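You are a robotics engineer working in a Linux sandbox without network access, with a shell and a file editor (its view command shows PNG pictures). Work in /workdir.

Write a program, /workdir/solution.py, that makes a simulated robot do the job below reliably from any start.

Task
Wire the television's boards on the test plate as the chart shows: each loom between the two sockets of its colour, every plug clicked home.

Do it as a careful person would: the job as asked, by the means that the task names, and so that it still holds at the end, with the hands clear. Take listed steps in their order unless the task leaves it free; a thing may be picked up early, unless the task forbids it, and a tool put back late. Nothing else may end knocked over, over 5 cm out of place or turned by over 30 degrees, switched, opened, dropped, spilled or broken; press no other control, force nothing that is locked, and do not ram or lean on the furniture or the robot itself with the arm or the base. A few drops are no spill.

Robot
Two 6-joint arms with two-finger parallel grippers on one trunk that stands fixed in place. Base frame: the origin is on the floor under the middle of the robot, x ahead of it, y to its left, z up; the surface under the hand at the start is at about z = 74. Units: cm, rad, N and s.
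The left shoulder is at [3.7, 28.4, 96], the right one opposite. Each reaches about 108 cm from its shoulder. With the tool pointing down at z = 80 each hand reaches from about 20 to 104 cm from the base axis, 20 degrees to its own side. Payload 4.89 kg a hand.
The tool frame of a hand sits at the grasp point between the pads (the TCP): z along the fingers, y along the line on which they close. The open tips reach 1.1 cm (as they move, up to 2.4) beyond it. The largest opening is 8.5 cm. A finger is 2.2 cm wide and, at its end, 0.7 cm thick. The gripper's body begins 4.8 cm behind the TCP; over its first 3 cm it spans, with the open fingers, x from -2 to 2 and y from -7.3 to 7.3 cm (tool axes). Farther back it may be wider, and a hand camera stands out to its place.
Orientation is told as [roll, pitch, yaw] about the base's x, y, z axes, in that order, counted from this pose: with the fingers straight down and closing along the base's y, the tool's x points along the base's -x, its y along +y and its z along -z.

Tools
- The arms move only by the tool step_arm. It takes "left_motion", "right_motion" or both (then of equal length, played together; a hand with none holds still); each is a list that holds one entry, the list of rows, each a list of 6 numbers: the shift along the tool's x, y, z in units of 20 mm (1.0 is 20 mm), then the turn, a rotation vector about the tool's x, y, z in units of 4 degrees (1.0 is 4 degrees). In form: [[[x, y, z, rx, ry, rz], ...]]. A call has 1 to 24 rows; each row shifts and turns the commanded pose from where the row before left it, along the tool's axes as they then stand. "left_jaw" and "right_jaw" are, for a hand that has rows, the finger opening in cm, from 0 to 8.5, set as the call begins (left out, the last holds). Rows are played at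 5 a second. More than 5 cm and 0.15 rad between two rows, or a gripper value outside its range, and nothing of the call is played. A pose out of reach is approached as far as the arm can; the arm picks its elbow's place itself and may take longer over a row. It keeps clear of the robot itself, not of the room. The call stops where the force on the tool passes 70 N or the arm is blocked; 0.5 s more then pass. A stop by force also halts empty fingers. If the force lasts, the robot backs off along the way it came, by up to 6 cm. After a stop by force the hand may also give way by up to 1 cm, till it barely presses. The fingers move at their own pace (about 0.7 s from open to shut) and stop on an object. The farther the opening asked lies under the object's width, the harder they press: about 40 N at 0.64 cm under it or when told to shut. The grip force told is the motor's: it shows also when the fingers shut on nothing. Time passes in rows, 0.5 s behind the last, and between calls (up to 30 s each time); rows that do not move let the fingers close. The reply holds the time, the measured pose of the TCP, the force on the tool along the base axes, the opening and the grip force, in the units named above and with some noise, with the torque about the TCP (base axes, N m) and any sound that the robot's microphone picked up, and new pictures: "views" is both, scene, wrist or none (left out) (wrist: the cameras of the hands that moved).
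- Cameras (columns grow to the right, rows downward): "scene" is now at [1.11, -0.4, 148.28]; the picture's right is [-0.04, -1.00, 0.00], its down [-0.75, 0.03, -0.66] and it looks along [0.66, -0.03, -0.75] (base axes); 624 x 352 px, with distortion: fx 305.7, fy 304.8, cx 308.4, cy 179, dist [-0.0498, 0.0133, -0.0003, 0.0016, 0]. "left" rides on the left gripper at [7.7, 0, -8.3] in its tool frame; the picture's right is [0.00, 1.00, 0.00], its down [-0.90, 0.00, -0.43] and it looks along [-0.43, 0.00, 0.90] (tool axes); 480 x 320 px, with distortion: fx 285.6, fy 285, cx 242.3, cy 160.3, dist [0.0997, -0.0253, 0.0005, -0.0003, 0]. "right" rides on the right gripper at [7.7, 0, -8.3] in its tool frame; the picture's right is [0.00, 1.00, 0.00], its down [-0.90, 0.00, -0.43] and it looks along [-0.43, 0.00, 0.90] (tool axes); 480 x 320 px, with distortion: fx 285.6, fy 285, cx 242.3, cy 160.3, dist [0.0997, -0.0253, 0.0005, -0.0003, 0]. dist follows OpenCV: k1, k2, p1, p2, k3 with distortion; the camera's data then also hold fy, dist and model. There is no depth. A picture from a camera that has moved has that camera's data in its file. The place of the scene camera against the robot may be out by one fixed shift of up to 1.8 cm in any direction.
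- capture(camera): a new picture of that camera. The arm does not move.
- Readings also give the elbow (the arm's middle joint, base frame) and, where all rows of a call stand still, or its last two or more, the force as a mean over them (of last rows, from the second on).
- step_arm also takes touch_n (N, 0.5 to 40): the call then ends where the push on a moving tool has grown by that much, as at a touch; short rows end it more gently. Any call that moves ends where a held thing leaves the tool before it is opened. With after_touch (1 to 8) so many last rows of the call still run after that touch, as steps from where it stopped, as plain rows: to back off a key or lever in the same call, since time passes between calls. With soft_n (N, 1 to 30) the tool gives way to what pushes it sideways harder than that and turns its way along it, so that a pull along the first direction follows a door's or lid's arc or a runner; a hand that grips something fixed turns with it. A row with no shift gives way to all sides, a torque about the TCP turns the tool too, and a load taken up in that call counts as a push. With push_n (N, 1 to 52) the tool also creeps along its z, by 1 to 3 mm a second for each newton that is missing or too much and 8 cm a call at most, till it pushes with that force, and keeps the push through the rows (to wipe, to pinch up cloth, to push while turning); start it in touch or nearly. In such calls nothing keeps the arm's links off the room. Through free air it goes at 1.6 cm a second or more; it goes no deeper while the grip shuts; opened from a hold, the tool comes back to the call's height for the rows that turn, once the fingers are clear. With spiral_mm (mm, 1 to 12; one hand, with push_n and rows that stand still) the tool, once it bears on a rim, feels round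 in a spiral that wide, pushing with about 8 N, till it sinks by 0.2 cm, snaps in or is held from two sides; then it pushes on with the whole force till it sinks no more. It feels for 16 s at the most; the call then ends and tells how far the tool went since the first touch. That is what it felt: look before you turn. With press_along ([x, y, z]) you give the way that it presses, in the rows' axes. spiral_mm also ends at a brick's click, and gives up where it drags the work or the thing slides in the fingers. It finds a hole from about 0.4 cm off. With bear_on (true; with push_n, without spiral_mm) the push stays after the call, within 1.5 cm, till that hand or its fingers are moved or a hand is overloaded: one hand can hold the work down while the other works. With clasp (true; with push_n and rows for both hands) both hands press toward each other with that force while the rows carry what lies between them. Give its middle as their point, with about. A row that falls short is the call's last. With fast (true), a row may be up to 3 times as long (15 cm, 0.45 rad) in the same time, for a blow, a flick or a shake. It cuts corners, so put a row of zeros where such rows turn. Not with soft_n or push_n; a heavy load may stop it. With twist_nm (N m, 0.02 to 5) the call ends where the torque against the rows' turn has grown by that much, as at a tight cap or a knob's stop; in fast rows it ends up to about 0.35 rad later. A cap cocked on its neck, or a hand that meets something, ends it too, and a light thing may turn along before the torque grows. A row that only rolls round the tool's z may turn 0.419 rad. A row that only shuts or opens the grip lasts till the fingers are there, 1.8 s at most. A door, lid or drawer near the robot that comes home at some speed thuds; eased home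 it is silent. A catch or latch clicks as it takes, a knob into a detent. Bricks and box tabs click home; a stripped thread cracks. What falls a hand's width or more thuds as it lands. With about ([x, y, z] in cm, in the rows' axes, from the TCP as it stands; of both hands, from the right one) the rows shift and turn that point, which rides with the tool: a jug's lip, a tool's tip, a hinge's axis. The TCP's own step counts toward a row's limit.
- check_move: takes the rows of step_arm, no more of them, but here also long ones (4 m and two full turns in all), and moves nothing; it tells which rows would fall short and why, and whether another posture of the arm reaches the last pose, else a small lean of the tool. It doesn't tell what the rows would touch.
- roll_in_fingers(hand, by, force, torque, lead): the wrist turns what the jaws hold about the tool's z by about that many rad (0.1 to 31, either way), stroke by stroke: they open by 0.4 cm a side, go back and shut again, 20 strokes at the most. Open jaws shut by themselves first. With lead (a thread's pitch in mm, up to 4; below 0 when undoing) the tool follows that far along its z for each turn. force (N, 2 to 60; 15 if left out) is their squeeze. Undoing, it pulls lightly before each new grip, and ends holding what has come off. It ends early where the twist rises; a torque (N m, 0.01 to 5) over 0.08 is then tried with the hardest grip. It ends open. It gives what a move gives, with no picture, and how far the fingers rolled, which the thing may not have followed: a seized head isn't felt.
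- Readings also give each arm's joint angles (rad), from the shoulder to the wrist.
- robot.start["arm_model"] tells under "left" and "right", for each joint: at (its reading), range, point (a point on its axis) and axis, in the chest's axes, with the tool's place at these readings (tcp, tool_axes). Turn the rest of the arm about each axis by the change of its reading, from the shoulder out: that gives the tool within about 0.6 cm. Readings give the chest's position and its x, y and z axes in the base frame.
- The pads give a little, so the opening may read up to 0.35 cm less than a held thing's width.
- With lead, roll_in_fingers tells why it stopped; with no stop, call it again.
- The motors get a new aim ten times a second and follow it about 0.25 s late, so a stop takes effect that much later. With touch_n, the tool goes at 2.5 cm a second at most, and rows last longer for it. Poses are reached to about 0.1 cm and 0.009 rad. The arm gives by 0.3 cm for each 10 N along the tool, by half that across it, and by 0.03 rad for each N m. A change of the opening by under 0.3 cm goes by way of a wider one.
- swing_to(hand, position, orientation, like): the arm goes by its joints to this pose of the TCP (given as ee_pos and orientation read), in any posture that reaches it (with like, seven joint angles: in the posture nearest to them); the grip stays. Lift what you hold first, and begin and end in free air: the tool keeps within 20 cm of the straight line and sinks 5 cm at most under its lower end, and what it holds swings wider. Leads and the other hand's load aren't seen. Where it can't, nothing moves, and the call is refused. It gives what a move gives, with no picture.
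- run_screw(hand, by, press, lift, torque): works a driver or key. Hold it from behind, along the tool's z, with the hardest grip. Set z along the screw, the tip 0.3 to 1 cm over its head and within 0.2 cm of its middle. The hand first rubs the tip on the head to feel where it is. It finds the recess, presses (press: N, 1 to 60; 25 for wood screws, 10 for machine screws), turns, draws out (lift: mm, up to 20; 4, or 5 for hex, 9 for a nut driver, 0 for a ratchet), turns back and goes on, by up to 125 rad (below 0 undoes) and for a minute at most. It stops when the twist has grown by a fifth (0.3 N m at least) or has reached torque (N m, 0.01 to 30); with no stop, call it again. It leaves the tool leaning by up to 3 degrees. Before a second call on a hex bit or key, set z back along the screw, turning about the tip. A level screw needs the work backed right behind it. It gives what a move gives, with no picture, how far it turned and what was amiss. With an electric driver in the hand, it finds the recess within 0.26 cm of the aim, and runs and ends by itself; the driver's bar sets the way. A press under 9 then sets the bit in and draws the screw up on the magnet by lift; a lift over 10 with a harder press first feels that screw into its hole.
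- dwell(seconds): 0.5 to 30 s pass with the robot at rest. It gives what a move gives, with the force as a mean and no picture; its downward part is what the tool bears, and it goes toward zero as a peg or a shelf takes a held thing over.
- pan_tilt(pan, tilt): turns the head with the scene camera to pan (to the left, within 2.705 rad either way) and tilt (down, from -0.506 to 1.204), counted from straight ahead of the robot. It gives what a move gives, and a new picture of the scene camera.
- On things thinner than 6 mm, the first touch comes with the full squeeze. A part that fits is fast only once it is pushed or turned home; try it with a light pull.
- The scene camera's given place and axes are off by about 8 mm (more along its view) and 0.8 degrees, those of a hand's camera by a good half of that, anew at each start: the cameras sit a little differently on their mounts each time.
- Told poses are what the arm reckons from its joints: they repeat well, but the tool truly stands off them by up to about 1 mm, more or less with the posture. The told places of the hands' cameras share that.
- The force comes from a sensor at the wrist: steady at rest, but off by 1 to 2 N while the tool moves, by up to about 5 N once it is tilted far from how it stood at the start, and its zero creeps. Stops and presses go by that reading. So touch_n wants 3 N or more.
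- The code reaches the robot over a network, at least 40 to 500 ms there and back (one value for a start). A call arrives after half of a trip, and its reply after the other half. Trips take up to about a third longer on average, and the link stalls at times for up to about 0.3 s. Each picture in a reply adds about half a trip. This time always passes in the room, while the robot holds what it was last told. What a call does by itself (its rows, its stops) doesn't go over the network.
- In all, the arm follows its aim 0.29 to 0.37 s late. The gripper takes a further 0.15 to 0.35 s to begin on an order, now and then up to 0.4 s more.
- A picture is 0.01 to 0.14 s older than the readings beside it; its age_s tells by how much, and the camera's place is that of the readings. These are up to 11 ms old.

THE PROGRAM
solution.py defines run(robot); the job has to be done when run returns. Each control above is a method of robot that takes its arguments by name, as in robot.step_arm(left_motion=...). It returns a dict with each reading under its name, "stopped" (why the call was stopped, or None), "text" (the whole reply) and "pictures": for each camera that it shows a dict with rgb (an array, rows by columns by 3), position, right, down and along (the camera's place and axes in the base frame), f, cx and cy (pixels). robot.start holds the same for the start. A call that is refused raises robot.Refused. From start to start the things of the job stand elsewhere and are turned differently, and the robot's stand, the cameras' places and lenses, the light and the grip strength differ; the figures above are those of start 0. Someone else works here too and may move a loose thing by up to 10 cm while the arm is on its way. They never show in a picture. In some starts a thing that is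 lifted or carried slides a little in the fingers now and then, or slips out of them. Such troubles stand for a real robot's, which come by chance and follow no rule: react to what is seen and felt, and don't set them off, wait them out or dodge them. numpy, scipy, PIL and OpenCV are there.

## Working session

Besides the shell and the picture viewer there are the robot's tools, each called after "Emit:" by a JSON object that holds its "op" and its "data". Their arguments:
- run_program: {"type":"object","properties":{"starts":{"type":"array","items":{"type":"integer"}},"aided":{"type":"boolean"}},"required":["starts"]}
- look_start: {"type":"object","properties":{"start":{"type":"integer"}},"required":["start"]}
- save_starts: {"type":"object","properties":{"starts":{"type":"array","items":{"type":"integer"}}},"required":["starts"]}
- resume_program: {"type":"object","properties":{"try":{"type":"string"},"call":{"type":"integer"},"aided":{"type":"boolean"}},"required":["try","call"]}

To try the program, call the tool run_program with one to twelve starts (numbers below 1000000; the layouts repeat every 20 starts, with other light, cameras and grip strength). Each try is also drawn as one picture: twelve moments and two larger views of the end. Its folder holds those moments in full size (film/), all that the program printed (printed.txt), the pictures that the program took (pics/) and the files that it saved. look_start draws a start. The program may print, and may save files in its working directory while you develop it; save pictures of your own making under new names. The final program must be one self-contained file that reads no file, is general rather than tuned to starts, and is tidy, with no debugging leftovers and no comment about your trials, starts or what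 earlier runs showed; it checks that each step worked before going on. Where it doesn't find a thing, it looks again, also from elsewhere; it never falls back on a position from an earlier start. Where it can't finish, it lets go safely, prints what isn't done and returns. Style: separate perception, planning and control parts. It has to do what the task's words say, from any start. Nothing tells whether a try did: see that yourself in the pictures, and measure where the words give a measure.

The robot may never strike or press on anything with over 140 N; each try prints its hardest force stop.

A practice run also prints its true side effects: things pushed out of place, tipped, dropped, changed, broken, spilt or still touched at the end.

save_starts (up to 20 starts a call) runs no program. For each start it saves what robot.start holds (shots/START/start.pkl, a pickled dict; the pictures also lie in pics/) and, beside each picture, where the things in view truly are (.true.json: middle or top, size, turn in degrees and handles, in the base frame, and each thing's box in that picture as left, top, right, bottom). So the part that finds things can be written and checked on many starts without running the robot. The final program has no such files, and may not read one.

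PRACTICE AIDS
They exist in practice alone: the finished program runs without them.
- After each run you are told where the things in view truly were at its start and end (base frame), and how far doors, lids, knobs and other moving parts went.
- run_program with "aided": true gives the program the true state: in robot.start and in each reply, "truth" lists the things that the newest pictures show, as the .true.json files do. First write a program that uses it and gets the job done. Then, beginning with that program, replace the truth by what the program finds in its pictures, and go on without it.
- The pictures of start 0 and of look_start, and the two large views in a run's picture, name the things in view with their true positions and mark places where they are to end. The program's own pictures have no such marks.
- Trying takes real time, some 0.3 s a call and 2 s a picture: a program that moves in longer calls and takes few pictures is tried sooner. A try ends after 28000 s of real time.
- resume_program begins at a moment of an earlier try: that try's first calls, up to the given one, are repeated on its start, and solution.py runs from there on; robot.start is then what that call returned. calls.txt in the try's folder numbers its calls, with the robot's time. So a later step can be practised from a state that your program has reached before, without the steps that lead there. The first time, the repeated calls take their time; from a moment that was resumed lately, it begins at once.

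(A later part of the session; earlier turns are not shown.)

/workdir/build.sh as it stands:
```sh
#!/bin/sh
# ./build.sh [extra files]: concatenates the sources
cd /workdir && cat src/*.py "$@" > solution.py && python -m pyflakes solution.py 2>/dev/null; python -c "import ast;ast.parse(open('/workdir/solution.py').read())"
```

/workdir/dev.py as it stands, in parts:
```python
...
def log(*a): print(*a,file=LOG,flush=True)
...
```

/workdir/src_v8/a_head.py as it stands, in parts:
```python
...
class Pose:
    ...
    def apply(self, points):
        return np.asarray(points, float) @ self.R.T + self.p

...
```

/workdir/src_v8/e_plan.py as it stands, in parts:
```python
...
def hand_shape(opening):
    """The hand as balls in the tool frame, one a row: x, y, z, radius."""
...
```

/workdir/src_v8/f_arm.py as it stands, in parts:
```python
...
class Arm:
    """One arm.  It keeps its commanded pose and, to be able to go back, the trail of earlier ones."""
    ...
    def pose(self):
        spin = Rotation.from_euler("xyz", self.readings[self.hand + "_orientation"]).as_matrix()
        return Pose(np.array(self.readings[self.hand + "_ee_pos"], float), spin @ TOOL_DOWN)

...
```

Emit:
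{"op": "run_program", "data": {"starts": [172,173,174,175,176,177,178,179,180,7300,31407,65018]}}

```text
start 172: the program ran to its end; ended at 576 s after 293 calls; force stops 0; side effects: none; picture: runs/069_start172/film.png
truly, at the start (base frame, cm): red loom middle [57.5, 41.3, 74.3]; red plug middle [54.2, 33.3, 74.5], turned -83.0 degrees; red plug middle [58.8, 32.8, 74.5], turned -146.0 degrees; yellow loom middle [81.6, 41.7, 74.3]; yellow plug middle [80.2, 33.2, 74.5], turned 64.0 degrees; yellow plug middle [84.8, 33.7, 74.5], turned 112.0 degrees; blue loom middle [67.2, -27.1, 74.3]; blue plug middle [65.0, -18.8, 74.5], turned 83.0 degrees; blue plug middle [69.6, -18.9, 74.5], turned 102.0 degrees; green loom middle [53.5, -25.7, 74.3]; green plug middle [55.5, -17.4, 74.5], turned -100.0 degrees; green plug middle [59.5, -19.6, 74.5], turned -132.0 degrees; orange loom middle [78.4, -26.9, 74.3]; orange plug middle [77.4, -18.4, 74.5], turned 3.0 degrees; orange plug middle [81.9, -19.1, 74.5], turned -124.0 degrees
truly, at the end (base frame, cm): red loom middle [61.3, 12.3, 85.4]; red plug middle [61.0, 17.0, 77.3], turned -179.0 degrees; red plug middle [61.0, 8.5, 77.3], turned -179.0 degrees; yellow loom middle [73.2, 21.4, 84.6]; yellow plug middle [69.7, 17.0, 77.2], turned 179.0 degrees; yellow plug middle [77.9, 23.0, 77.3], turned -180.0 degrees; blue loom middle [69.4, 8.1, 84.5]; blue plug middle [73.5, 8.5, 77.2], turned 179.0 degrees; blue plug middle [66.0, 3.5, 77.3], turned -180.0 degrees; green loom middle [67.9, -2.3, 84.6]; green plug middle [61.0, -1.5, 77.3], turned 179.0 degrees; green plug middle [74.0, 0.0, 77.3], turned 180.0 degrees; orange loom middle [68.5, -8.5, 84.9]; orange plug middle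 [63.5, -6.8, 77.2], turned -179.0 degrees; orange plug middle [73.0, -7.0, 77.3], turned 180.0 degrees
All five looms are wired.

start 173: the program ran to its end; ended at 588 s after 260 calls; force stops 0; side effects: none; picture: runs/069_start173/film.png
truly, at the start (base frame, cm): red loom middle [41.6, 38.5, 74.3]; red plug middle [42.4, 29.9, 74.5], turned -55.0 degrees; red plug middle [46.7, 31.6, 74.5], turned -118.0 degrees; yellow loom middle [74.9, 43.1, 74.3]; yellow plug middle [69.3, 36.5, 74.5], turned 34.0 degrees; yellow plug middle [73.5, 34.6, 74.5], turned 81.0 degrees; blue loom middle [58.4, -27.1, 74.3]; blue plug middle [60.4, -18.8, 74.5], turned 55.0 degrees; blue plug middle [64.4, -21.0, 74.5], turned 73.0 degrees; green loom middle [41.9, -10.0, 74.3]; green plug middle [39.5, -1.8, 74.5], turned -71.0 degrees; green plug middle [44.1, -1.7, 74.5], turned -103.0 degrees; orange loom middle [72.0, -23.7, 74.3]; orange plug middle [72.2, -15.1, 74.5], turned -6.0 degrees; orange plug middle [76.6, -16.4, 74.5], turned -133.0 degrees
truly, at the end (base frame, cm): red loom middle [56.5, 12.2, 85.3]; red plug middle [56.0, 17.0, 77.2], turned -179.0 degrees; red plug middle [56.0, 8.5, 77.2], turned 180.0 degrees; yellow loom middle [68.4, 21.4, 84.6]; yellow plug middle [64.7, 17.0, 77.2], turned 179.0 degrees; yellow plug middle [72.9, 23.0, 77.2], turned 179.0 degrees; blue loom middle [64.0, 8.1, 84.4]; blue plug middle [68.4, 8.5, 77.3], turned -180.0 degrees; blue plug middle [61.0, 3.5, 77.2], turned 180.0 degrees; green loom middle [62.9, -2.3, 84.6]; green plug middle [56.0, -1.5, 77.3], turned 180.0 degrees; green plug middle [69.0, 0.0, 77.3], turned 179.0 degrees; orange loom middle [63.5, -8.6, 84.8]; orange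 plug middle [58.5, -6.8, 77.2], turned 178.0 degrees; orange plug middle [68.0, -7.0, 77.2], turned -179.0 degrees; screen cloth middle [75.9, 62.8, 75.3], its own corners [[64.1, 52.4, 74.1], [85.2, 52.4, 74.1], [86.9, 72.1, 74.4], [65.1, 72.6, 74.2]], 43% lying open
All five looms are wired.

start 174: the program ran to its end; ended at 491 s after 260 calls; force stops 0; side effects: none; picture: runs/069_start174/film.png
truly, at the start (base frame, cm): red loom middle [54.6, 28.1, 74.3]; red plug middle [55.6, 19.6, 74.5], turned -54.0 degrees; red plug middle [59.9, 21.3, 74.5], turned -116.0 degrees; yellow loom middle [69.2, 27.3, 74.3]; yellow plug middle [70.7, 18.8, 74.5], turned 84.0 degrees; yellow plug middle [74.9, 20.8, 74.5], turned 132.0 degrees; blue loom middle [75.0, -36.6, 74.3]; blue plug middle [71.9, -28.6, 74.5], turned 89.0 degrees; blue plug middle [76.5, -28.1, 74.5], turned 107.0 degrees; green loom middle [54.8, -36.9, 74.3]; green plug middle [51.9, -28.8, 74.5], turned -67.0 degrees; green plug middle [56.5, -28.5, 74.5], turned -99.0 degrees; orange loom middle [83.4, -40.7, 74.3]; orange plug middle [78.5, -33.6, 74.5], turned 30.0 degrees; orange plug middle [82.9, -32.1, 74.5], turned -97.0 degrees
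truly, at the end (base frame, cm): red loom middle [61.4, -2.8, 85.4]; red plug middle [61.0, 2.0, 77.3], turned -179.0 degrees; red plug middle [61.0, -6.5, 77.3], turned -180.0 degrees; yellow loom middle [73.5, 6.4, 84.7]; yellow plug middle [69.7, 2.0, 77.2], turned -179.0 degrees; yellow plug middle [77.9, 8.0, 77.3], turned -179.0 degrees; blue loom middle [69.1, -7.2, 84.6]; blue plug middle [73.4, -6.5, 77.3], turned -180.0 degrees; blue plug middle [66.0, -11.5, 77.3], turned -179.0 degrees; green loom middle [67.9, -17.2, 84.6]; green plug middle [61.0, -16.5, 77.2], turned 179.0 degrees; green plug middle [74.0, -15.0, 77.3], turned 179.0 degrees; orange loom middle [68.5, -23.5, 84.9]; orange plug middle [63.5, -21.8, 77.2], turned -180.0 degrees; orange plug middle [73.0, -22.0, 77.3], turned -180.0 degrees
All five looms are wired.

start 175: the program ran to its end; ended at 578 s after 294 calls; force stops 0; side effects: none; picture: runs/069_start175/film.png
truly, at the start (base frame, cm): red loom middle [45.1, 37.1, 74.3]; red plug middle [41.2, 29.4, 74.5], turned -87.0 degrees; red plug middle [45.8, 28.5, 74.5], turned -149.0 degrees; yellow loom middle [59.1, 37.3, 74.3]; yellow plug middle [59.9, 28.8, 74.5], turned 79.0 degrees; yellow plug middle [64.2, 30.4, 74.5], turned 127.0 degrees; blue loom middle [56.5, -29.8, 74.3]; blue plug middle [56.9, -21.2, 74.5], turned 65.0 degrees; blue plug middle [61.3, -22.7, 74.5], turned 84.0 degrees; green loom middle [38.8, -19.0, 74.3]; green plug middle [36.8, -10.7, 74.5], turned -73.0 degrees; green plug middle [41.4, -10.8, 74.5], turned -105.0 degrees; orange loom middle [75.8, -28.6, 74.3]; orange plug middle [73.5, -20.3, 74.5], turned 11.0 degrees; orange plug middle [78.1, -20.4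, 74.5], turned -116.0 degrees; wiring chart middle [85.3, 4.9, 87.3], turned -94.0 degrees
truly, at the end (base frame, cm): red loom middle [51.3, 7.2, 85.4]; red plug middle [51.0, 12.0, 77.2], turned -179.0 degrees; red plug middle [51.0, 3.5, 77.3], turned -179.0 degrees; yellow loom middle [63.1, 16.7, 84.5]; yellow plug middle [59.7, 12.0, 77.2], turned -179.0 degrees; yellow plug middle [67.9, 18.0, 77.3], turned -180.0 degrees; blue loom middle [59.0, 3.0, 84.5]; blue plug middle [63.4, 3.5, 77.3], turned 180.0 degrees; blue plug middle [56.0, -1.5, 77.3], turned -179.0 degrees; green loom middle [58.1, -7.4, 84.6]; green plug middle [51.1, -6.5, 77.3], turned 180.0 degrees; green plug middle [64.0, -5.0, 77.3], turned 180.0 degrees; orange loom middle [58.5, -13.3, 84.9]; orange plug middle [53.5, -11.8, 77.3], turned -179.0 degrees; orange plug middle [63.0, -12.0, 77.2], turned -179.0 degrees; screen cloth middle [70.9, 57.8, 75.3], its own corners [[59.1, 47.4, 74.1], [80.2, 47.4, 74.1], [81.9, 67.1, 74.4], [60.1, 67.6, 74.2]], 43% lying open
All five looms are wired.

start 176: the program ran to its end; ended at 515 s after 260 calls; force stops 0; side effects: none; picture: runs/069_start176/film.png
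truly, at the start (base frame, cm): red loom middle [63.1, 30.7, 74.3]; red plug middle [64.4, 22.2, 74.5], turned -51.0 degrees; red plug middle [68.6, 24.1, 74.5], turned -114.0 degrees; yellow loom middle [85.3, 30.1, 74.3]; yellow plug middle [82.3, 22.0, 74.5], turned 54.0 degrees; yellow plug middle [86.9, 21.6, 74.5], turned 101.0 degrees; blue loom middle [74.9, -31.5, 74.3]; blue plug middle [72.5, -23.3, 74.5], turned 84.0 degrees; blue plug middle [77.2, -23.2, 74.5], turned 103.0 degrees; green loom middle [67.3, -33.4, 74.3]; green plug middle [62.4, -26.4, 74.5], turned -53.0 degrees; green plug middle [66.8, -24.9, 74.5], turned -84.0 degrees; orange loom middle [81.3, -38.0, 74.3]; orange plug middle [79.1, -29.7, 74.5], turned 11.0 degrees; orange plug middle [83.7, -29.7, 74.5], turned -116.0 degrees
truly, at the end (base frame, cm): red loom middle [66.6, 2.3, 85.3]; red plug middle [66.0, 7.0, 77.3], turned 179.0 degrees; red plug middle [66.0, -1.5, 77.2], turned -180.0 degrees; yellow loom middle [78.3, 11.5, 84.6]; yellow plug middle [74.7, 7.0, 77.2], turned 179.0 degrees; yellow plug middle [82.9, 13.0, 77.3], turned 180.0 degrees; blue loom middle [74.2, -2.0, 84.5]; blue plug middle [78.5, -1.5, 77.3], turned 180.0 degrees; blue plug middle [71.0, -6.5, 77.2], turned -179.0 degrees; green loom middle [72.8, -12.2, 84.7]; green plug middle [66.0, -11.5, 77.2], turned 179.0 degrees; green plug middle [79.0, -10.0, 77.3], turned 178.0 degrees; orange loom middle [73.6, -18.6, 84.8]; orange plug middle [68.5, -16.8, 77.2], turned -180.0 degrees; orange plug middle [78.0, -17.0, 77.2], turned -180.0 degrees
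All five looms are wired.

start 177: the program ran to its end; ended at 627 s after 306 calls; force stops 0; side effects: none; picture: runs/069_start177/film.png
truly, at the start (base frame, cm): red loom middle [56.6, 38.7, 74.3]; red plug middle [55.2, 30.2, 74.5], turned -70.0 degrees; red plug middle [59.8, 30.7, 74.5], turned -133.0 degrees; yellow loom middle [81.0, 42.9, 74.3]; yellow plug middle [76.2, 35.8, 74.5], turned 40.0 degrees; yellow plug middle [80.6, 34.4, 74.5], turned 87.0 degrees; blue loom middle [76.8, -24.0, 74.3]; blue plug middle [72.6, -16.5, 74.5], turned 97.0 degrees; blue plug middle [77.0, -15.4, 74.5], turned 116.0 degrees; green loom middle [59.9, -21.0, 74.3]; green plug middle [53.1, -15.7, 74.5], turned -35.0 degrees; green plug middle [56.8, -13.0, 74.5], turned -67.0 degrees; orange loom middle [89.8, -26.2, 74.3]; orange plug middle [86.3, -18.4, 74.5], turned 20.0 degrees; orange plug middle [90.8, -17.7, 74.5], turned -107.0 degrees
truly, at the end (base frame, cm): red loom middle [66.3, 12.3, 85.4]; red plug middle [66.0, 17.0, 77.2], turned 179.0 degrees; red plug middle [66.0, 8.5, 77.2], turned -180.0 degrees; yellow loom middle [78.1, 21.4, 84.6]; yellow plug middle [74.7, 17.0, 77.2], turned -179.0 degrees; yellow plug middle [82.8, 23.0, 77.3], turned -180.0 degrees; blue loom middle [74.3, 7.9, 84.6]; blue plug middle [78.5, 8.5, 77.2], turned 179.0 degrees; blue plug middle [71.0, 3.5, 77.2], turned -179.0 degrees; green loom middle [72.9, -2.1, 84.7]; green plug middle [66.0, -1.5, 77.2], turned 179.0 degrees; green plug middle [79.0, 0.0, 77.3], turned 178.0 degrees; orange loom middle [73.5, -8.4, 84.9]; orange plug middle [68.5, -6.8, 77.2], turned 179.0 degrees; orange plug middle [78.0, -7.0, 77.3], turned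 180.0 degrees
orange: the right arm was stopped: what it held has slipped
All five looms are wired.

start 178: the program ran to its end; ended at 654 s after 331 calls; force stops 0; side effects: none; picture: runs/069_start178/film.png
truly, at the start (base frame, cm): red loom middle [57.3, 38.0, 74.3]; red plug middle [53.5, 30.3, 74.5], turned 65.0 degrees; red plug middle [57.2, 29.8, 74.5], turned -58.0 degrees; yellow loom middle [67.6, 36.1, 74.3]; yellow plug middle [69.6, 28.2, 74.5], turned -79.0 degrees; yellow plug middle [74.0, 29.7, 74.5], turned 129.0 degrees; blue loom middle [70.5, -32.4, 74.4]; blue plug middle [70.1, -23.9, 74.6], turned 76.0 degrees; blue plug middle [73.0, -24.5, 74.5], turned 76.0 degrees; green loom middle [64.8, -28.6, 74.5]; green plug middle [58.0, -22.9, 74.5], turned 54.0 degrees; green plug middle [62.1, -20.8, 74.5], turned 34.0 degrees; orange loom middle [84.1, -26.7, 74.3]; orange plug middle [78.0, -20.7, 74.5], turned 41.0 degrees; orange plug middle [81.9, -18.4, 74.5], turned -86.0 degrees; screen cloth middle [80.9, 57.8, 75.3], its own corners [[69.1, 47.4, 74.1], [90.2, 47.4, 74.1], [91.9, 67.1, 74.4], [70.1, 67.6, 74.2]], 43% lying open
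truly, at the end (base frame, cm): red loom middle [61.4, 7.3, 85.4]; red plug middle [61.0, 12.0, 77.3], turned -179.0 degrees; red plug middle [61.0, 3.5, 77.2], turned 180.0 degrees; yellow loom middle [73.3, 16.7, 84.6]; yellow plug middle [69.7, 12.0, 77.3], turned -180.0 degrees; yellow plug middle [77.9, 18.0, 77.2], turned -179.0 degrees; blue loom middle [69.3, 3.1, 84.5]; blue plug middle [73.5, 3.5, 77.3], turned -180.0 degrees; blue plug middle [66.0, -1.5, 77.2], turned -179.0 degrees; green loom middle [68.0, -7.2, 84.7]; green plug middle [61.0, -6.5, 77.3], turned 180.0 degrees; green plug middle [74.0, -5.0, 77.2], turned 178.0 degrees; orange loom middle [68.6, -13.6, 84.8]; orange plug middle [63.5, -11.8, 77.3], turned 178.0 degrees; orange plug middle [73.0, -12.0, 77.2], turned 180.0 degrees; screen cloth middle [80.9, 57.8, 75.3], its own corners [[69.1, 47.4, 74.1], [90.2, 47.4, 74.1], [91.9, 67.1, 74.4], [70.1, 67.6, 74.2]], 43% lying open
All five looms are wired.

start 179: the program ran to its end; ended at 587 s after 295 calls; force stops 0; side effects: none; picture: runs/069_start179/film.png
truly, at the start (base frame, cm): red loom middle [58.8, 42.5, 74.3]; red plug middle [53.1, 36.1, 74.5], turned -102.0 degrees; red plug middle [57.2, 34.1, 74.5], turned -165.0 degrees; yellow loom middle [72.0, 44.7, 74.3]; yellow plug middle [66.2, 38.4, 74.5], turned 32.0 degrees; yellow plug middle [70.3, 36.3, 74.5], turned 80.0 degrees; blue loom middle [64.9, -25.0, 74.3]; blue plug middle [63.0, -16.6, 74.5], turned 81.0 degrees; blue plug middle [67.6, -16.9, 74.5], turned 99.0 degrees; green loom middle [52.9, -22.1, 74.3]; green plug middle [47.5, -15.5, 74.5], turned -47.0 degrees; green plug middle [51.7, -13.6, 74.5], turned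 -79.0 degrees; orange loom middle [86.8, -18.7, 74.3]; orange plug middle [82.2, -11.5, 74.5], turned 28.0 degrees; orange plug middle [86.6, -10.2, 74.5], turned -99.0 degrees; wiring chart middle [87.9, 17.4, 87.3], turned -93.0 degrees
truly, at the end (base frame, cm): red loom middle [56.4, 12.3, 85.4]; red plug middle [56.0, 17.0, 77.2], turned -179.0 degrees; red plug middle [56.0, 8.5, 77.3], turned -179.0 degrees; yellow loom middle [68.4, 22.0, 84.6]; yellow plug middle [64.7, 17.1, 77.4], turned 180.0 degrees; yellow plug middle [72.9, 23.0, 77.2], turned -179.0 degrees; blue loom middle [64.2, 8.1, 84.4]; blue plug middle [68.5, 8.5, 77.2], turned -180.0 degrees; blue plug middle [61.0, 3.5, 77.3], turned -180.0 degrees; green loom middle [62.9, -2.2, 84.7]; green plug middle [56.0, -1.5, 77.3], turned 179.0 degrees; green plug middle [69.0, 0.0, 77.2], turned 179.0 degrees; orange loom middle [63.5, -8.5, 84.9]; orange plug middle [58.5, -6.8, 77.2], turned 180.0 degrees; orange plug middle [68.0, -7.0, 77.3], turned 179.0 degrees; screen cloth middle [75.9, 62.8, 75.3], its own corners [[64.1, 52.4, 74.1], [85.2, 52.4, 74.1], [86.9, 72.1, 74.4], [65.1, 72.6, 74.2]], 43% lying open
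All five looms are wired.

start 180: the program ran to its end; ended at 795 s after 622 calls; force stops 0; side effects: none; picture: runs/069_start180/film.png
truly, at the start (base frame, cm): red loom middle [61.7, 23.3, 74.3]; red plug middle [61.9, 14.7, 74.5], turned -59.0 degrees; red plug middle [66.3, 16.0, 74.5], turned -121.0 degrees; yellow loom middle [75.0, 21.7, 74.3]; yellow plug middle [74.2, 13.1, 74.5], turned 69.0 degrees; yellow plug middle [78.7, 13.9, 74.5], turned 116.0 degrees; blue loom middle [70.9, -42.6, 74.3]; blue plug middle [68.6, -34.3, 74.5], turned 84.0 degrees; blue plug middle [73.2, -34.3, 74.5], turned 102.0 degrees; green loom middle [60.2, -30.0, 75.0]; green plug middle [53.9, -24.5, 74.5], turned 149.0 degrees; green plug middle [57.7, -21.9, 74.5], turned 164.0 degrees; orange loom middle [86.3, -47.6, 74.3]; orange plug middle [82.0, -40.2, 74.5], turned 26.0 degrees; orange plug middle [86.4, -39.0, 74.5], turned -101.0 degrees
truly, at the end (base frame, cm): red loom middle [66.6, -7.7, 85.3]; red plug middle [66.0, -3.0, 77.3], turned -179.0 degrees; red plug middle [66.0, -11.5, 77.2], turned -180.0 degrees; yellow loom middle [75.9, 22.2, 74.3]; yellow plug middle [74.0, 13.9, 74.5], turned -90.0 degrees; yellow plug middle [78.7, 14.0, 74.5], turned 103.0 degrees; blue loom middle [74.0, -12.0, 84.5]; blue plug middle [78.4, -11.5, 77.3], turned -180.0 degrees; blue plug middle [71.0, -16.5, 77.2], turned -179.0 degrees; green loom middle [72.5, -21.4, 84.7]; green plug middle [66.0, -21.5, 77.3], turned 178.0 degrees; green plug middle [79.0, -20.0, 77.3], turned 179.0 degrees; orange loom middle [73.6, -28.6, 84.8]; orange plug middle [68.5, -26.8, 77.2], turned 180.0 degrees; orange plug middle [78.0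, -27.0, 77.2], turned 179.0 degrees
yellow: the fingers met something short of the plug
yellow: the fingers met something short of the plug
yellow: the fingers met something short of the plug
yellow: the fingers met something short of the plug
Not done, the looms: yellow

start 7300: the program ran to its end; ended at 812 s after 387 calls; force stops 0; side effects: none; picture: runs/069_start7300/film.png
truly, at the start (base frame, cm): red loom middle [61.7, 23.3, 74.3]; red plug middle [61.9, 14.7, 74.5], turned -59.0 degrees; red plug middle [66.3, 16.0, 74.5], turned -121.0 degrees; yellow loom middle [75.0, 21.7, 74.3]; yellow plug middle [74.2, 13.1, 74.5], turned 69.0 degrees; yellow plug middle [78.7, 13.9, 74.5], turned 116.0 degrees; blue loom middle [70.9, -42.6, 74.3]; blue plug middle [68.6, -34.3, 74.5], turned 84.0 degrees; blue plug middle [73.2, -34.3, 74.5], turned 102.0 degrees; green loom middle [60.2, -30.0, 75.0]; green plug middle [53.9, -24.5, 74.5], turned 149.0 degrees; green plug middle [57.7, -21.9, 74.5], turned 164.0 degrees; orange loom middle [86.3, -47.6, 74.3]; orange plug middle [82.0, -40.2, 74.5], turned 26.0 degrees; orange plug middle [86.4, -39.0, 74.5], turned -101.0 degrees
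truly, at the end (base frame, cm): red loom middle [66.4, -7.8, 85.3]; red plug middle [66.0, -3.0, 77.2], turned -180.0 degrees; red plug middle [66.0, -11.5, 77.2], turned -180.0 degrees; yellow loom middle [78.2, 1.6, 84.5]; yellow plug middle [74.7, -3.0, 77.2], turned 179.0 degrees; yellow plug middle [82.9, 3.0, 77.2], turned 180.0 degrees; blue loom middle [74.0, -12.0, 84.5]; blue plug middle [78.5, -11.5, 77.3], turned 180.0 degrees; blue plug middle [71.0, -16.5, 77.3], turned -180.0 degrees; green loom middle [71.9, -19.3, 84.7]; green plug middle [66.0, -21.5, 77.2], turned 1.0 degrees; green plug middle [79.0, -20.0, 77.3], turned 180.0 degrees; orange loom middle [73.6, -28.7, 84.8]; orange plug middle [68.5, -26.8, 77.3], turned 179.0 degrees; orange plug middle [78.0, -27.0, 77.2], turned 180.0 degrees
green: the fingers shut to 0.00 cm on a width of 1.00 cm
green: the fingers shut to 0.00 cm on a width of 1.50 cm
green: the fingers shut to 0.00 cm on a width of 1.50 cm
green: the fingers shut to 0.00 cm on a width of 1.00 cm
green: the fingers shut to 0.00 cm on a width of 1.00 cm
green: the second plug is no longer where it was
All five looms are wired.

start 31407: the program ran to its end; ended at 687 s after 358 calls; force stops 0; side effects: none; picture: runs/069_start31407/film.png
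truly, at the start (base frame, cm): red loom middle [62.4, 31.9, 74.3]; red plug middle [61.9, 23.4, 74.5], turned -63.0 degrees; red plug middle [66.4, 24.4, 74.5], turned -126.0 degrees; yellow loom middle [80.8, 31.2, 74.3]; yellow plug middle [76.4, 23.9, 74.5], turned 43.0 degrees; yellow plug middle [80.8, 22.6, 74.5], turned 91.0 degrees; blue loom middle [80.0, -35.5, 74.3]; blue plug middle [75.3, -28.4, 74.5], turned 102.0 degrees; blue plug middle [79.6, -26.9, 74.5], turned 120.0 degrees; green loom middle [63.5, -21.9, 74.3]; green plug middle [57.5, -15.8, 74.5], turned -43.0 degrees; green plug middle [61.5, -13.6, 74.5], turned -75.0 degrees; orange loom middle [91.9, -33.6, 74.3]; orange plug middle [92.6, -25.0, 74.5], turned -9.0 degrees; orange plug middle [96.9, -26.6, 74.5], turned -136.0 degrees
truly, at the end (base frame, cm): red loom middle [71.4, 2.2, 85.3]; red plug middle [71.0, 7.0, 77.2], turned -179.0 degrees; red plug middle [71.0, -1.5, 77.2], turned -179.0 degrees; yellow loom middle [83.2, 11.5, 84.6]; yellow plug middle [79.7, 7.0, 77.2], turned 180.0 degrees; yellow plug middle [87.9, 13.0, 77.3], turned -179.0 degrees; blue loom middle [79.1, -2.0, 84.5]; blue plug middle [83.5, -1.5, 77.3], turned -179.0 degrees; blue plug middle [76.0, -6.5, 77.2], turned -180.0 degrees; green loom middle [77.6, -12.0, 84.7]; green plug middle [71.0, -11.5, 77.3], turned 179.0 degrees; green plug middle [83.9, -10.0, 77.3], turned 180.0 degrees; orange loom middle [78.6, -18.8, 84.8]; orange plug middle [73.5, -16.8, 77.2], turned 180.0 degrees; orange plug middle [83.0, -17.0, 77.2], turned -180.0 degrees
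yellow: the fingers met something short of the plug
All five looms are wired.

start 65018: the program ran to its end; ended at 651 s after 332 calls; force stops 0; side effects: none; picture: runs/069_start65018/film.png
truly, at the start (base frame, cm): red loom middle [57.3, 38.0, 74.3]; red plug middle [53.5, 30.3, 74.5], turned 65.0 degrees; red plug middle [57.2, 29.8, 74.5], turned -58.0 degrees; yellow loom middle [67.6, 36.1, 74.3]; yellow plug middle [69.6, 28.2, 74.5], turned -79.0 degrees; yellow plug middle [74.0, 29.7, 74.5], turned 129.0 degrees; blue loom middle [70.5, -32.4, 74.4]; blue plug middle [70.1, -23.9, 74.6], turned 76.0 degrees; blue plug middle [73.0, -24.5, 74.5], turned 76.0 degrees; green loom middle [64.8, -28.6, 74.5]; green plug middle [58.0, -22.9, 74.5], turned 54.0 degrees; green plug middle [62.1, -20.8, 74.5], turned 34.0 degrees; orange loom middle [84.1, -26.7, 74.3]; orange plug middle [78.0, -20.7, 74.5], turned 41.0 degrees; orange plug middle [81.9, -18.4, 74.5], turned -86.0 degrees
truly, at the end (base frame, cm): red loom middle [61.4, 7.2, 85.3]; red plug middle [61.0, 12.0, 77.2], turned -179.0 degrees; red plug middle [61.0, 3.5, 77.2], turned -180.0 degrees; yellow loom middle [73.0, 16.5, 84.6]; yellow plug middle [69.7, 12.0, 77.2], turned -179.0 degrees; yellow plug middle [77.8, 18.0, 77.3], turned -179.0 degrees; blue loom middle [69.3, 3.0, 84.5]; blue plug middle [73.5, 3.5, 77.2], turned 180.0 degrees; blue plug middle [66.0, -1.5, 77.2], turned -180.0 degrees; green loom middle [67.8, -7.1, 84.7]; green plug middle [61.0, -6.5, 77.2], turned 179.0 degrees; green plug middle [74.0, -5.0, 77.3], turned 179.0 degrees; orange loom middle [68.5, -13.6, 84.8]; orange plug middle [63.5, -11.8, 77.2], turned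 180.0 degrees; orange plug middle [73.0, -12.0, 77.2], turned 179.0 degrees
All five looms are wired.
```

```bash
cd /workdir && ls runs/069_start180 runs/069_start180/pics | head -150; cat runs/069_start180/calls.txt | awk '{printf "%s:%s:%s ", $1,$2,$4} END{print ""}' | fold -w 200; sed -n 278,330p src/g_job.py
```

```text
runs/069_start180:
calls.txt
film
film.png
pics
printed.txt
solution.py

runs/069_start180/pics:
000_left.json
000_left.png
000_right.json
000_right.png
000_scene.json
000_scene.png
006_scene.json
006_scene.png
010_left.json
010_left.png
012_left.json
012_left.png
015_left.json
015_left.png
018_left.json
018_left.png
023_right.json
023_right.png
026_right.json
026_right.png
028_right.json
028_right.png
031_right.json
031_right.png
034_right.json
034_right.png
039_right.json
039_right.png
054_right.json
054_right.png
063_right.json
063_right.png
066_right.json
066_right.png
070_right.json
070_right.png
079_right.json
079_right.png
089_right.json
089_right.png
093_right.json
093_right.png
106_right.json
106_right.png
117_right.json
117_right.png
120_right.json
120_right.png
124_right.json
124_right.png
132_right.json
132_right.png
141_right.json
141_right.png
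151_right.json
151_right.png
154_right.json
154_right.png
168_right.json
168_right.png
172_right.json
172_right.png
185_right.json
185_right.png
189_right.json
189_right.png
202_right.json
202_right.png
212_right.json
212_right.png
215_right.json
215_right.png
219_right.json
219_right.png
226_right.json
226_right.png
237_left.json
237_left.png
241_left.json
241_left.png
251_left.json
251_left.png
255_left.json
255_left.png
265_left.json
265_left.png
271_left.json
271_left.png
282_left.json
282_left.png
287_left.json
287_left.png
290_left.json
290_left.png
301_left.json
301_left.png
305_left.json
305_left.png
308_left.json
308_left.png
321_left.json
321_left.png
325_left.json
325_left.png
329_left.json
329_left.png
333_left.json
333_left.png
338_left.json
338_left.png
342_left.json
342_left.png
346_left.json
346_left.png
358_left.json
358_left.png
365_left.json
365_left.png
368_left.json
368_left.png
371_left.json
371_left.png
379_left.json
379_left.png
387_left.json
387_left.png
391_left.json
391_left.png
395_left.json
395_left.png
400_left.json
400_left.png
404_left.json
404_left.png
408_left.json
408_left.png
412_left.json
412_left.png
416_left.json
416_left.png
420_left.json
1:1.5:step_arm 2:5.2:step_arm 3:6.1:step_arm 4:8.2:step_arm 5:9.2:pan_tilt 6:15.0:step_arm 7:15.9:step_arm 8:16.0:capture 9:18.2:step_arm 10:18.3:capture 11:20.9:step_arm 12:21.0:capture 13:26.2:step_
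arm 14:26.3:capture 15:28.5:step_arm 16:33.2:step_arm 17:37.5:step_arm 18:37.5:capture 19:39.9:step_arm 20:40.0:capture 21:42.6:step_arm 22:42.7:capture 23:48.0:step_arm 24:48.0:capture 25:48.4:check_
move 26:51.5:step_arm 27:51.5:capture 28:54.0:check_move 29:54.0:check_move 30:56.7:step_arm 31:56.8:capture 32:57.5:check_move 33:57.6:check_move 34:59.5:step_arm 35:61.2:step_arm 36:63.7:step_arm 37
:68.8:step_arm 38:74.3:step_arm 39:77.6:step_arm 40:81.9:step_arm 41:83.2:step_arm 42:83.3:capture 43:84.9:step_arm 44:96.7:step_arm 45:99.1:step_arm 46:101.5:step_arm 47:101.6:check_move 48:103.7:ste
p_arm 49:103.8:capture 50:104.0:check_move 51:106.8:step_arm 52:106.9:capture 53:110.0:check_move 54:112.1:step_arm 55:112.2:capture 56:113.1:check_move 57:115.0:step_arm 58:116.9:step_arm 59:119.2:st
ep_arm 60:123.7:step_arm 61:125.0:step_arm 62:125.0:capture 63:126.7:step_arm 64:130.8:step_arm 65:133.1:step_arm 66:134.9:step_arm 67:136.6:step_arm 68:136.7:check_move 69:140.8:step_arm 70:140.9:cap
ture 71:142.3:check_move 72:142.4:check_move 73:145.5:step_arm 74:145.6:capture 75:146.2:check_move 76:146.2:check_move 77:148.1:step_arm 78:149.8:step_arm 79:152.1:step_arm 80:157.2:step_arm 81:162.7
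:step_arm 82:164.6:step_arm 83:169.9:step_arm 84:171.2:step_arm 85:171.3:capture 86:172.9:step_arm 87:176.8:step_arm 88:179.1:step_arm 89:180.2:step_arm 90:181.9:step_arm 91:183.8:step_arm 92:184.0:ch
eck_move 93:186.1:step_arm 94:186.1:capture 95:186.3:check_move 96:189.2:step_arm 97:189.3:capture 98:192.0:check_move 99:197.3:step_arm 100:197.4:capture 101:198.2:check_move 102:200.1:step_arm 103:2
01.7:step_arm 104:204.0:step_arm 105:208.5:step_arm 106:209.8:step_arm 107:209.9:capture 108:211.5:step_arm 109:215.2:step_arm 110:217.5:step_arm 111:219.3:step_arm 112:220.9:step_arm 113:221.1:check_
move 114:225.2:step_arm 115:225.2:capture 116:226.2:check_move 117:226.4:check_move 118:226.7:check_move 119:226.9:check_move 120:227.3:check_move 121:228.4:check_move 122:228.5:check_move 123:232.0:s
tep_arm 124:232.1:capture 125:232.3:check_move 126:235.2:step_arm 127:235.2:capture 128:239.8:check_move 129:244.1:step_arm 130:246.0:step_arm 131:247.7:step_arm 132:250.0:step_arm 133:251.9:step_arm 
134:253.4:step_arm 135:255.7:step_arm 136:258.0:step_arm 137:258.2:check_move 138:263.2:step_arm 139:263.3:capture 140:263.5:check_move 141:268.4:step_arm 142:268.5:capture 143:273.0:check_move 144:27
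7.7:step_arm 145:279.6:step_arm 146:281.6:step_arm 147:283.8:step_arm 148:285.3:step_arm 149:286.8:step_arm 150:289.1:step_arm 151:291.5:step_arm 152:291.6:check_move 153:294.5:step_arm 154:294.5:capt
ure 155:295.4:check_move 156:295.5:check_move 157:298.6:step_arm 158:298.6:capture 159:299.1:check_move 160:299.2:check_move 161:301.1:step_arm 162:302.8:step_arm 163:305.2:step_arm 164:310.3:step_arm
 165:315.9:step_arm 166:319.2:step_arm 167:323.5:step_arm 168:324.7:step_arm 169:324.8:capture 170:326.4:step_arm 171:330.2:step_arm 172:332.5:step_arm 173:333.7:step_arm 174:335.8:step_arm 175:337.7:
step_arm 176:337.8:check_move 177:339.9:step_arm 178:340.0:capture 179:340.1:check_move 180:344.6:step_arm 181:344.7:capture 182:346.7:check_move 183:350.8:step_arm 184:350.8:capture 185:351.4:check_m
ove 186:353.3:step_arm 187:355.2:step_arm 188:357.4:step_arm 189:362.9:step_arm 190:364.2:step_arm 191:364.3:capture 192:365.9:step_arm 193:370.1:step_arm 194:372.3:step_arm 195:374.1:step_arm 196:375
.8:step_arm 197:377.7:step_arm 198:380.5:step_arm 199:380.6:check_move 200:384.5:step_arm 201:384.6:capture 202:385.7:check_move 203:385.8:check_move 204:388.6:step_arm 205:388.8:capture 206:389.2:che
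ck_move 207:389.3:check_move 208:391.1:step_arm 209:392.8:step_arm 210:394.7:step_arm 211:397.1:step_arm 212:397.2:check_move 213:399.9:step_arm 214:399.9:capture 215:401.3:check_move 216:401.4:check_
move 217:404.3:step_arm 218:404.4:capture 219:405.0:check_move 220:405.1:check_move 221:406.9:step_arm 222:408.6:step_arm 223:410.5:step_arm 224:413.0:step_arm 225:413.1:check_move 226:415.8:step_arm 
227:415.9:capture 228:417.2:check_move 229:417.3:check_move 230:417.4:check_move 231:417.4:check_move 232:420.1:step_arm 233:420.2:capture 234:420.9:check_move 235:421.0:check_move 236:421.1:check_mov
e 237:421.1:check_move 238:423.0:step_arm 239:424.9:step_arm 240:426.8:step_arm 241:429.1:step_arm 242:429.3:check_move 243:432.0:step_arm 244:432.1:capture 245:434.8:check_move 246:434.9:check_move 2
47:439.8:step_arm 248:439.9:capture 249:440.0:check_move 250:442.9:step_arm 251:443.0:capture 252:446.9:check_move 253:450.4:step_arm 254:452.3:step_arm 255:453.9:step_arm 256:455.2:step_arm 257:457.1
:step_arm 258:459.5:step_arm 259:459.6:check_move 260:462.1:step_arm 261:462.2:capture 262:464.9:check_move 263:465.0:check_move 264:469.9:step_arm 265:470.0:capture 266:470.1:check_move 267:473.0:ste
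p_arm 268:473.1:capture 269:478.0:check_move 270:481.9:step_arm 271:483.8:step_arm 272:485.9:step_arm 273:488.2:step_arm 274:490.1:step_arm 275:491.6:step_arm 276:493.9:step_arm 277:496.2:step_arm 278
:496.3:check_move 279:498.8:step_arm 280:498.9:capture 281:500.7:check_move 282:500.8:check_move 283:502.1:step_arm 284:502.2:capture 285:504.1:check_move 286:504.1:check_move 287:505.4:step_arm 288:5
05.5:capture 289:507.5:check_move 290:507.6:check_move 291:508.9:step_arm 292:508.9:capture 293:510.8:check_move 294:510.9:check_move 295:512.1:step_arm 296:512.2:capture 297:514.0:check_move 298:514.
1:check_move 299:515.4:step_arm 300:515.5:capture 301:517.1:check_move 302:517.2:check_move 303:520.1:step_arm 304:520.2:capture 305:520.9:check_move 306:521.0:check_move 307:522.9:step_arm 308:524.5:
step_arm 309:526.8:step_arm 310:531.9:step_arm 311:537.4:step_arm 312:541.5:step_arm 313:546.0:step_arm 314:547.3:step_arm 315:547.4:capture 316:549.0:step_arm 317:553.6:step_arm 318:556.0:step_arm 31
9:558.3:step_arm 320:558.5:check_move 321:560.6:step_arm 322:560.7:capture 323:560.8:check_move 324:563.7:step_arm 325:563.8:capture 326:566.2:check_move 327:568.1:step_arm 328:568.1:capture 329:568.9
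:check_move 330:570.8:step_arm 331:572.4:step_arm 332:574.9:step_arm 333:577.0:step_arm 334:578.3:step_arm 335:578.4:capture 336:580.0:step_arm 337:583.9:step_arm 338:586.2:step_arm 339:588.0:step_arm
 340:589.7:step_arm 341:589.8:check_move 342:593.9:step_arm 343:594.0:capture 344:595.2:check_move 345:595.3:check_move 346:596.6:step_arm 347:596.7:capture 348:597.7:check_move 349:597.8:check_move 3
50:599.0:step_arm 351:599.1:capture 352:600.2:check_move 353:600.3:check_move 354:601.7:step_arm 355:601.7:capture 356:602.9:check_move 357:603.0:check_move 358:604.3:step_arm 359:604.4:capture 360:60
5.5:check_move 361:605.6:check_move 362:606.9:step_arm 363:606.9:capture 364:608.0:check_move 365:608.1:check_move 366:609.4:step_arm 367:609.5:capture 368:610.6:check_move 369:610.7:check_move 370:61
2.0:step_arm 371:612.0:capture 372:613.2:check_move 373:613.3:check_move 374:614.6:step_arm 375:614.6:capture 376:615.9:check_move 377:616.0:check_move 378:617.3:step_arm 379:617.4:capture 380:618.8:c
heck_move 381:618.8:check_move 382:620.1:step_arm 383:620.2:capture 384:621.5:check_move 385:621.6:check_move 386:622.9:step_arm 387:623.0:capture 388:624.1:check_move 389:624.2:check_move 390:625.5:s
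tep_arm 391:625.6:capture 392:626.9:check_move 393:627.0:check_move 394:628.2:step_arm 395:628.3:capture 396:629.7:check_move 397:629.8:check_move 398:631.1:step_arm 399:631.2:capture 400:632.5:check_
move 401:632.6:check_move 402:633.9:step_arm 403:634.0:capture 404:635.4:check_move 405:635.5:check_move 406:636.8:step_arm 407:636.9:capture 408:638.2:check_move 409:638.4:check_move 410:639.6:step_a
rm 411:639.7:capture 412:641.1:check_move 413:641.2:check_move 414:642.5:step_arm 415:642.6:capture 416:644.0:check_move 417:644.1:check_move 418:645.4:step_arm 419:645.5:capture 420:647.0:check_move 
421:647.1:check_move 422:648.6:step_arm 423:648.7:capture 424:650.1:check_move 425:650.2:check_move 426:651.5:step_arm 427:651.6:capture 428:653.0:check_move 429:653.1:check_move 430:654.4:step_arm 43
1:654.5:capture 432:656.0:check_move 433:656.1:check_move 434:657.4:step_arm 435:657.4:capture 436:658.7:check_move 437:658.8:check_move 438:660.1:step_arm 439:660.2:capture 440:661.5:check_move 441:6
61.6:check_move 442:662.9:step_arm 443:663.0:capture 444:664.4:check_move 445:664.5:check_move 446:665.8:step_arm 447:665.9:capture 448:667.2:check_move 449:667.3:check_move 450:668.6:step_arm 451:668
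.7:capture 452:670.1:check_move 453:670.2:check_move 454:671.5:step_arm 455:671.5:capture 456:673.0:check_move 457:673.1:check_move 458:674.4:step_arm 459:674.5:capture 460:676.0:check_move 461:676.1:
check_move 462:677.4:step_arm 463:677.4:capture 464:678.8:check_move 465:678.9:check_move 466:680.1:step_arm 467:680.2:capture 468:681.7:check_move 469:681.8:check_move 470:683.1:step_arm 471:683.1:ca
pture 472:684.6:check_move 473:684.7:check_move 474:686.0:step_arm 475:686.0:capture 476:687.4:check_move 477:687.5:check_move 478:688.8:step_arm 479:688.9:capture 480:690.1:check_move 481:690.2:check
_move 482:691.5:step_arm 483:691.6:capture 484:692.9:check_move 485:693.0:check_move 486:694.3:step_arm 487:694.4:capture 488:695.7:check_move 489:695.8:check_move 490:697.1:step_arm 491:697.2:capture
 492:698.7:check_move 493:698.8:check_move 494:700.1:step_arm 495:700.2:capture 496:701.7:check_move 497:701.8:check_move 498:703.1:step_arm 499:703.2:capture 500:704.5:check_move 501:704.6:check_move
 502:705.9:step_arm 503:706.0:capture 504:707.3:check_move 505:707.4:check_move 506:708.7:step_arm 507:708.8:capture 508:710.2:check_move 509:710.3:check_move 510:711.6:step_arm 511:711.7:capture 512:
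713.1:check_move 513:713.2:check_move 514:714.5:step_arm 515:714.5:capture 516:715.9:check_move 517:716.0:check_move 518:717.2:step_arm 519:717.3:capture 520:718.8:check_move 521:718.9:check_move 522:
720.2:step_arm 523:720.2:capture 524:721.7:check_move 525:721.8:check_move 526:723.0:step_arm 527:723.1:capture 528:724.5:check_move 529:724.6:check_move 530:725.8:step_arm 531:725.9:capture 532:727.3
:check_move 533:727.4:check_move 534:728.6:step_arm 535:728.8:capture 536:730.1:check_move 537:730.2:check_move 538:731.5:step_arm 539:731.6:capture 540:733.0:check_move 541:733.0:check_move 542:734.4
:step_arm 543:734.4:capture 544:735.8:check_move 545:735.9:check_move 546:737.2:step_arm 547:737.3:capture 548:738.7:check_move 549:738.8:check_move 550:740.1:step_arm 551:740.2:capture 552:741.6:chec
k_move 553:741.7:check_move 554:743.0:step_arm 555:743.1:capture 556:744.5:check_move 557:744.6:check_move 558:745.9:step_arm 559:746.0:capture 560:747.4:check_move 561:747.5:check_move 562:748.8:step
_arm 563:748.9:capture 564:750.2:check_move 565:750.3:check_move 566:751.6:step_arm 567:751.7:capture 568:753.1:check_move 569:753.2:check_move 570:754.5:step_arm 571:754.6:capture 572:755.9:check_mov
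e 573:756.0:check_move 574:757.3:step_arm 575:757.3:capture 576:758.8:check_move 577:758.9:check_move 578:760.2:step_arm 579:760.3:capture 580:761.7:check_move 581:761.8:check_move 582:763.1:step_arm 
583:763.2:capture 584:764.4:check_move 585:764.5:check_move 586:765.8:step_arm 587:765.9:capture 588:767.4:check_move 589:767.5:check_move 590:768.8:step_arm 591:768.9:capture 592:770.2:check_move 593
:770.3:check_move 594:771.6:step_arm 595:771.7:capture 596:773.2:check_move 597:773.3:check_move 598:774.5:step_arm 599:774.6:capture 600:776.0:check_move 601:776.1:check_move 602:777.4:step_arm 603:7
77.5:capture 604:779.1:check_move 605:779.2:check_move 606:780.5:step_arm 607:780.5:capture 608:781.9:check_move 609:782.0:check_move 610:783.3:step_arm 611:783.4:capture 612:784.7:check_move 613:784.
8:check_move 614:786.1:step_arm 615:786.2:capture 616:787.6:check_move 617:787.7:check_move 618:789.0:step_arm 619:789.1:capture 620:790.5:check_move 621:791.4:step_arm 622:794.9:step_arm 
                    self.close_on(arm, path[0], grasp)
                    arm.go(tools[1:3] + [tools[3].shifted(Z)], step=1.0, angle=0.08)
                    arm.creep_to(tools[3])
                    self.withdraw(arm, grasp.jaw + 0.4, room)
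                    return path[-1]
            refused.append(tools)
        raise Trouble("the plug lies where neither it nor its lead can be taken")

    def lay_ready(self, arm, colour, plugs, stand):
        """Move a loom that cannot be taken as it lies, plug by plug, to a free place on the table."""
        bench, refused = self.bench, []
        room = bench.room(colour)
        for goals, (grasp, rise) in lying_places(room, bench.plate, colour, *plugs, stand):
            if any(distance < 3 and angle < 0.2 for distance, angle in map(goals[0].gap, refused)):
                continue
            outwards = 1.5 * unit((goals[0].p - SHOULDER * [1, arm.side, 1]) * [1, 1, 0])
            tools = [pose @ grasp.hold for pose in [goals[0].shifted(outwards), goals[0].shifted(-outwards), *rise]]
            if arm.reaches(self.way_to(arm, backed(tools[0]), grasp.jaw) + tools):
                break
            refused.append(goals[0])
        else:
            raise Trouble("there is no free place to take the loom from")
        plugs = list(plugs)
        for k in sorted((0, 1), key=lambda k: -np.linalg.norm(goals[k].p - plugs[1 - k].p)):
            distance, angle = plugs[k].gap(goals[k])
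            if distance < 0.6 and angle < 0.2:
                continue
            plug, views = self.look_closely(arm, colour, plugs[k].p)
            if not plug or np.linalg.norm(plug.p - plugs[1 - k].p) < 1:
                return
            on_plate = room.box_gap(lead_between(plug, plugs[1 - k]) * [1, 1, 0] + room.table * Z).min() < -0.3
            moves = [Move(start, goals[k], TRAVEL_HEIGHT * on_plate, start.gap(goals[k])[1])
                     for start in faces(plug, goals[k])]
            self.last_held[colour] = goals[k].p
            plugs[k] = self.shift_plug(colour, views, room.plus([plug_box(colour, plugs[1 - k])]), moves)

    def untangle(self, arm, colour):
        """If another lead lies over this loom's, unhook the two or else wire the other first.  Returns whether so."""
        bench, loom = self.bench, self.bench.lying[colour]
        for other in (other for other in bench.lying if other != colour and len(bench.empty(other)) == 2):
            other_lead = bench.lying[other].lead
            found = overlaps(loom.view, {colour: loom.lead, other: other_lead}) if loom.view else []
            under = [k for k, on_top in found if not on_top]
            if not under or self.untangled.count(colour) == 3:
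                continue
            self.untangled.append(colour)
            end = 0 if found[0][1] else -1
            if found[end][1]:
                plug, views = self.look_closely(arm, colour, loom.plugs[end].p)
                room = bench.room(colour).plus([plug_box(colour, loom.plugs[~end])])
                moves = plug and unhooking_moves(room, face_up(plug), loom.lead[under[end]], other_lead)
                if moves:
                    self.shift_plug(colour, views, room, moves)
```

View /workdir/runs/069_start180/film.png

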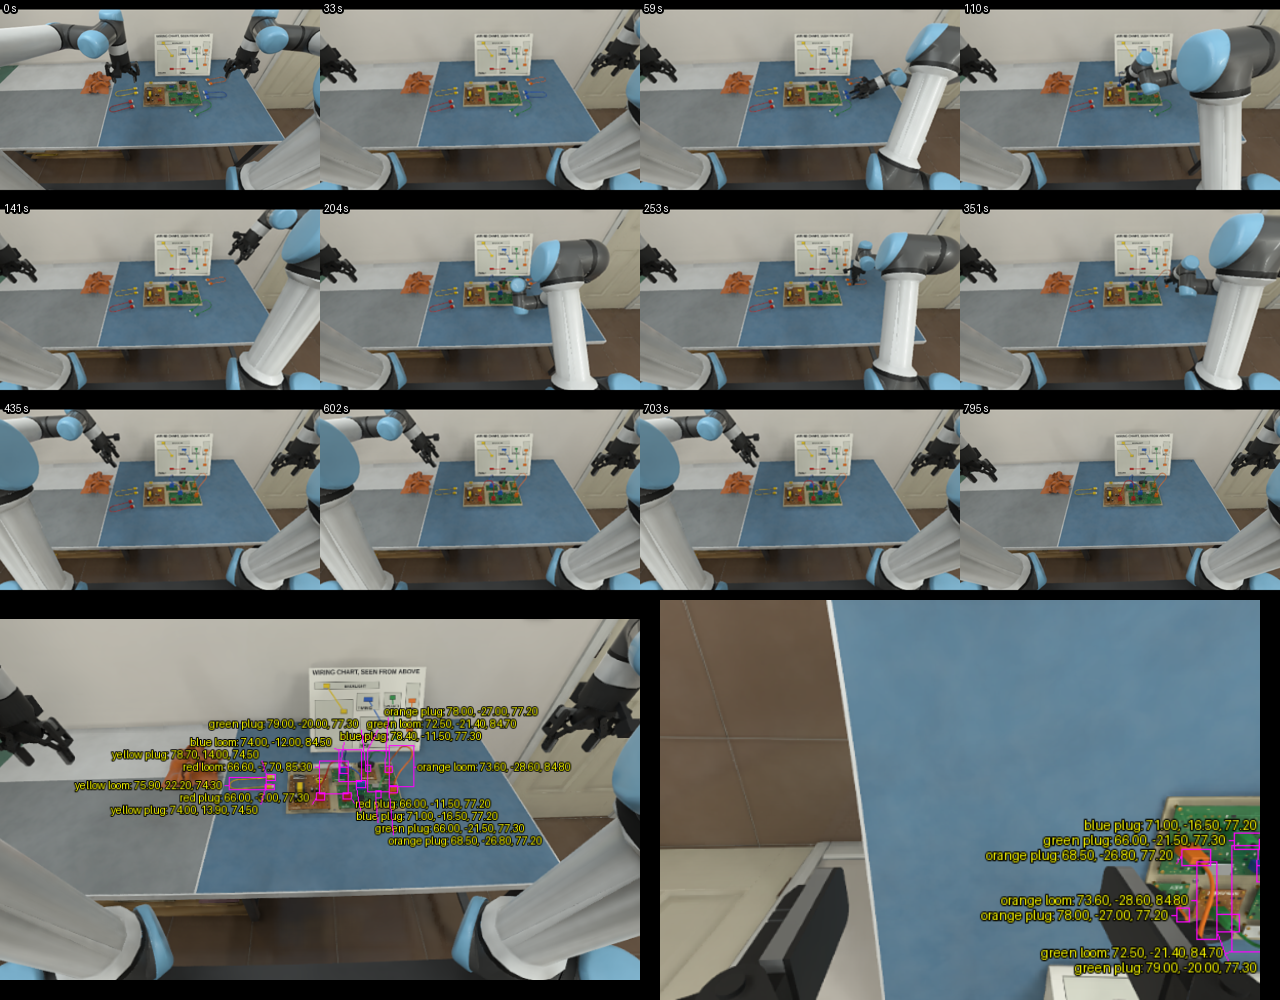

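```bash
cd /workdir && cat > tmp/x2.py <<'E'
_ct=Arm.creep_to
def _creep(self,goal):
    f0=self.force; p0=self.pose.p; r=_ct(self,goal)
    log('   creep',self.hand,r,'from',p0-goal.p,'to',self.pose.p-goal.p,'force',f0,'->',self.force,'open %.2f'%self.opening,'goal z %.2f'%goal.p[2], 'low %.2f'%(self.pose.apply(hand_shape(self.jaw)[:,:3])[:,2].min()) if self.jaw else '', [l for l in self.readings['text'].split('\n') if 'touch' in l][:1])
    return r
Arm.creep_to=_creep
E
./build.sh dev.py tmp/x2.py
```

```text
(no output)
```

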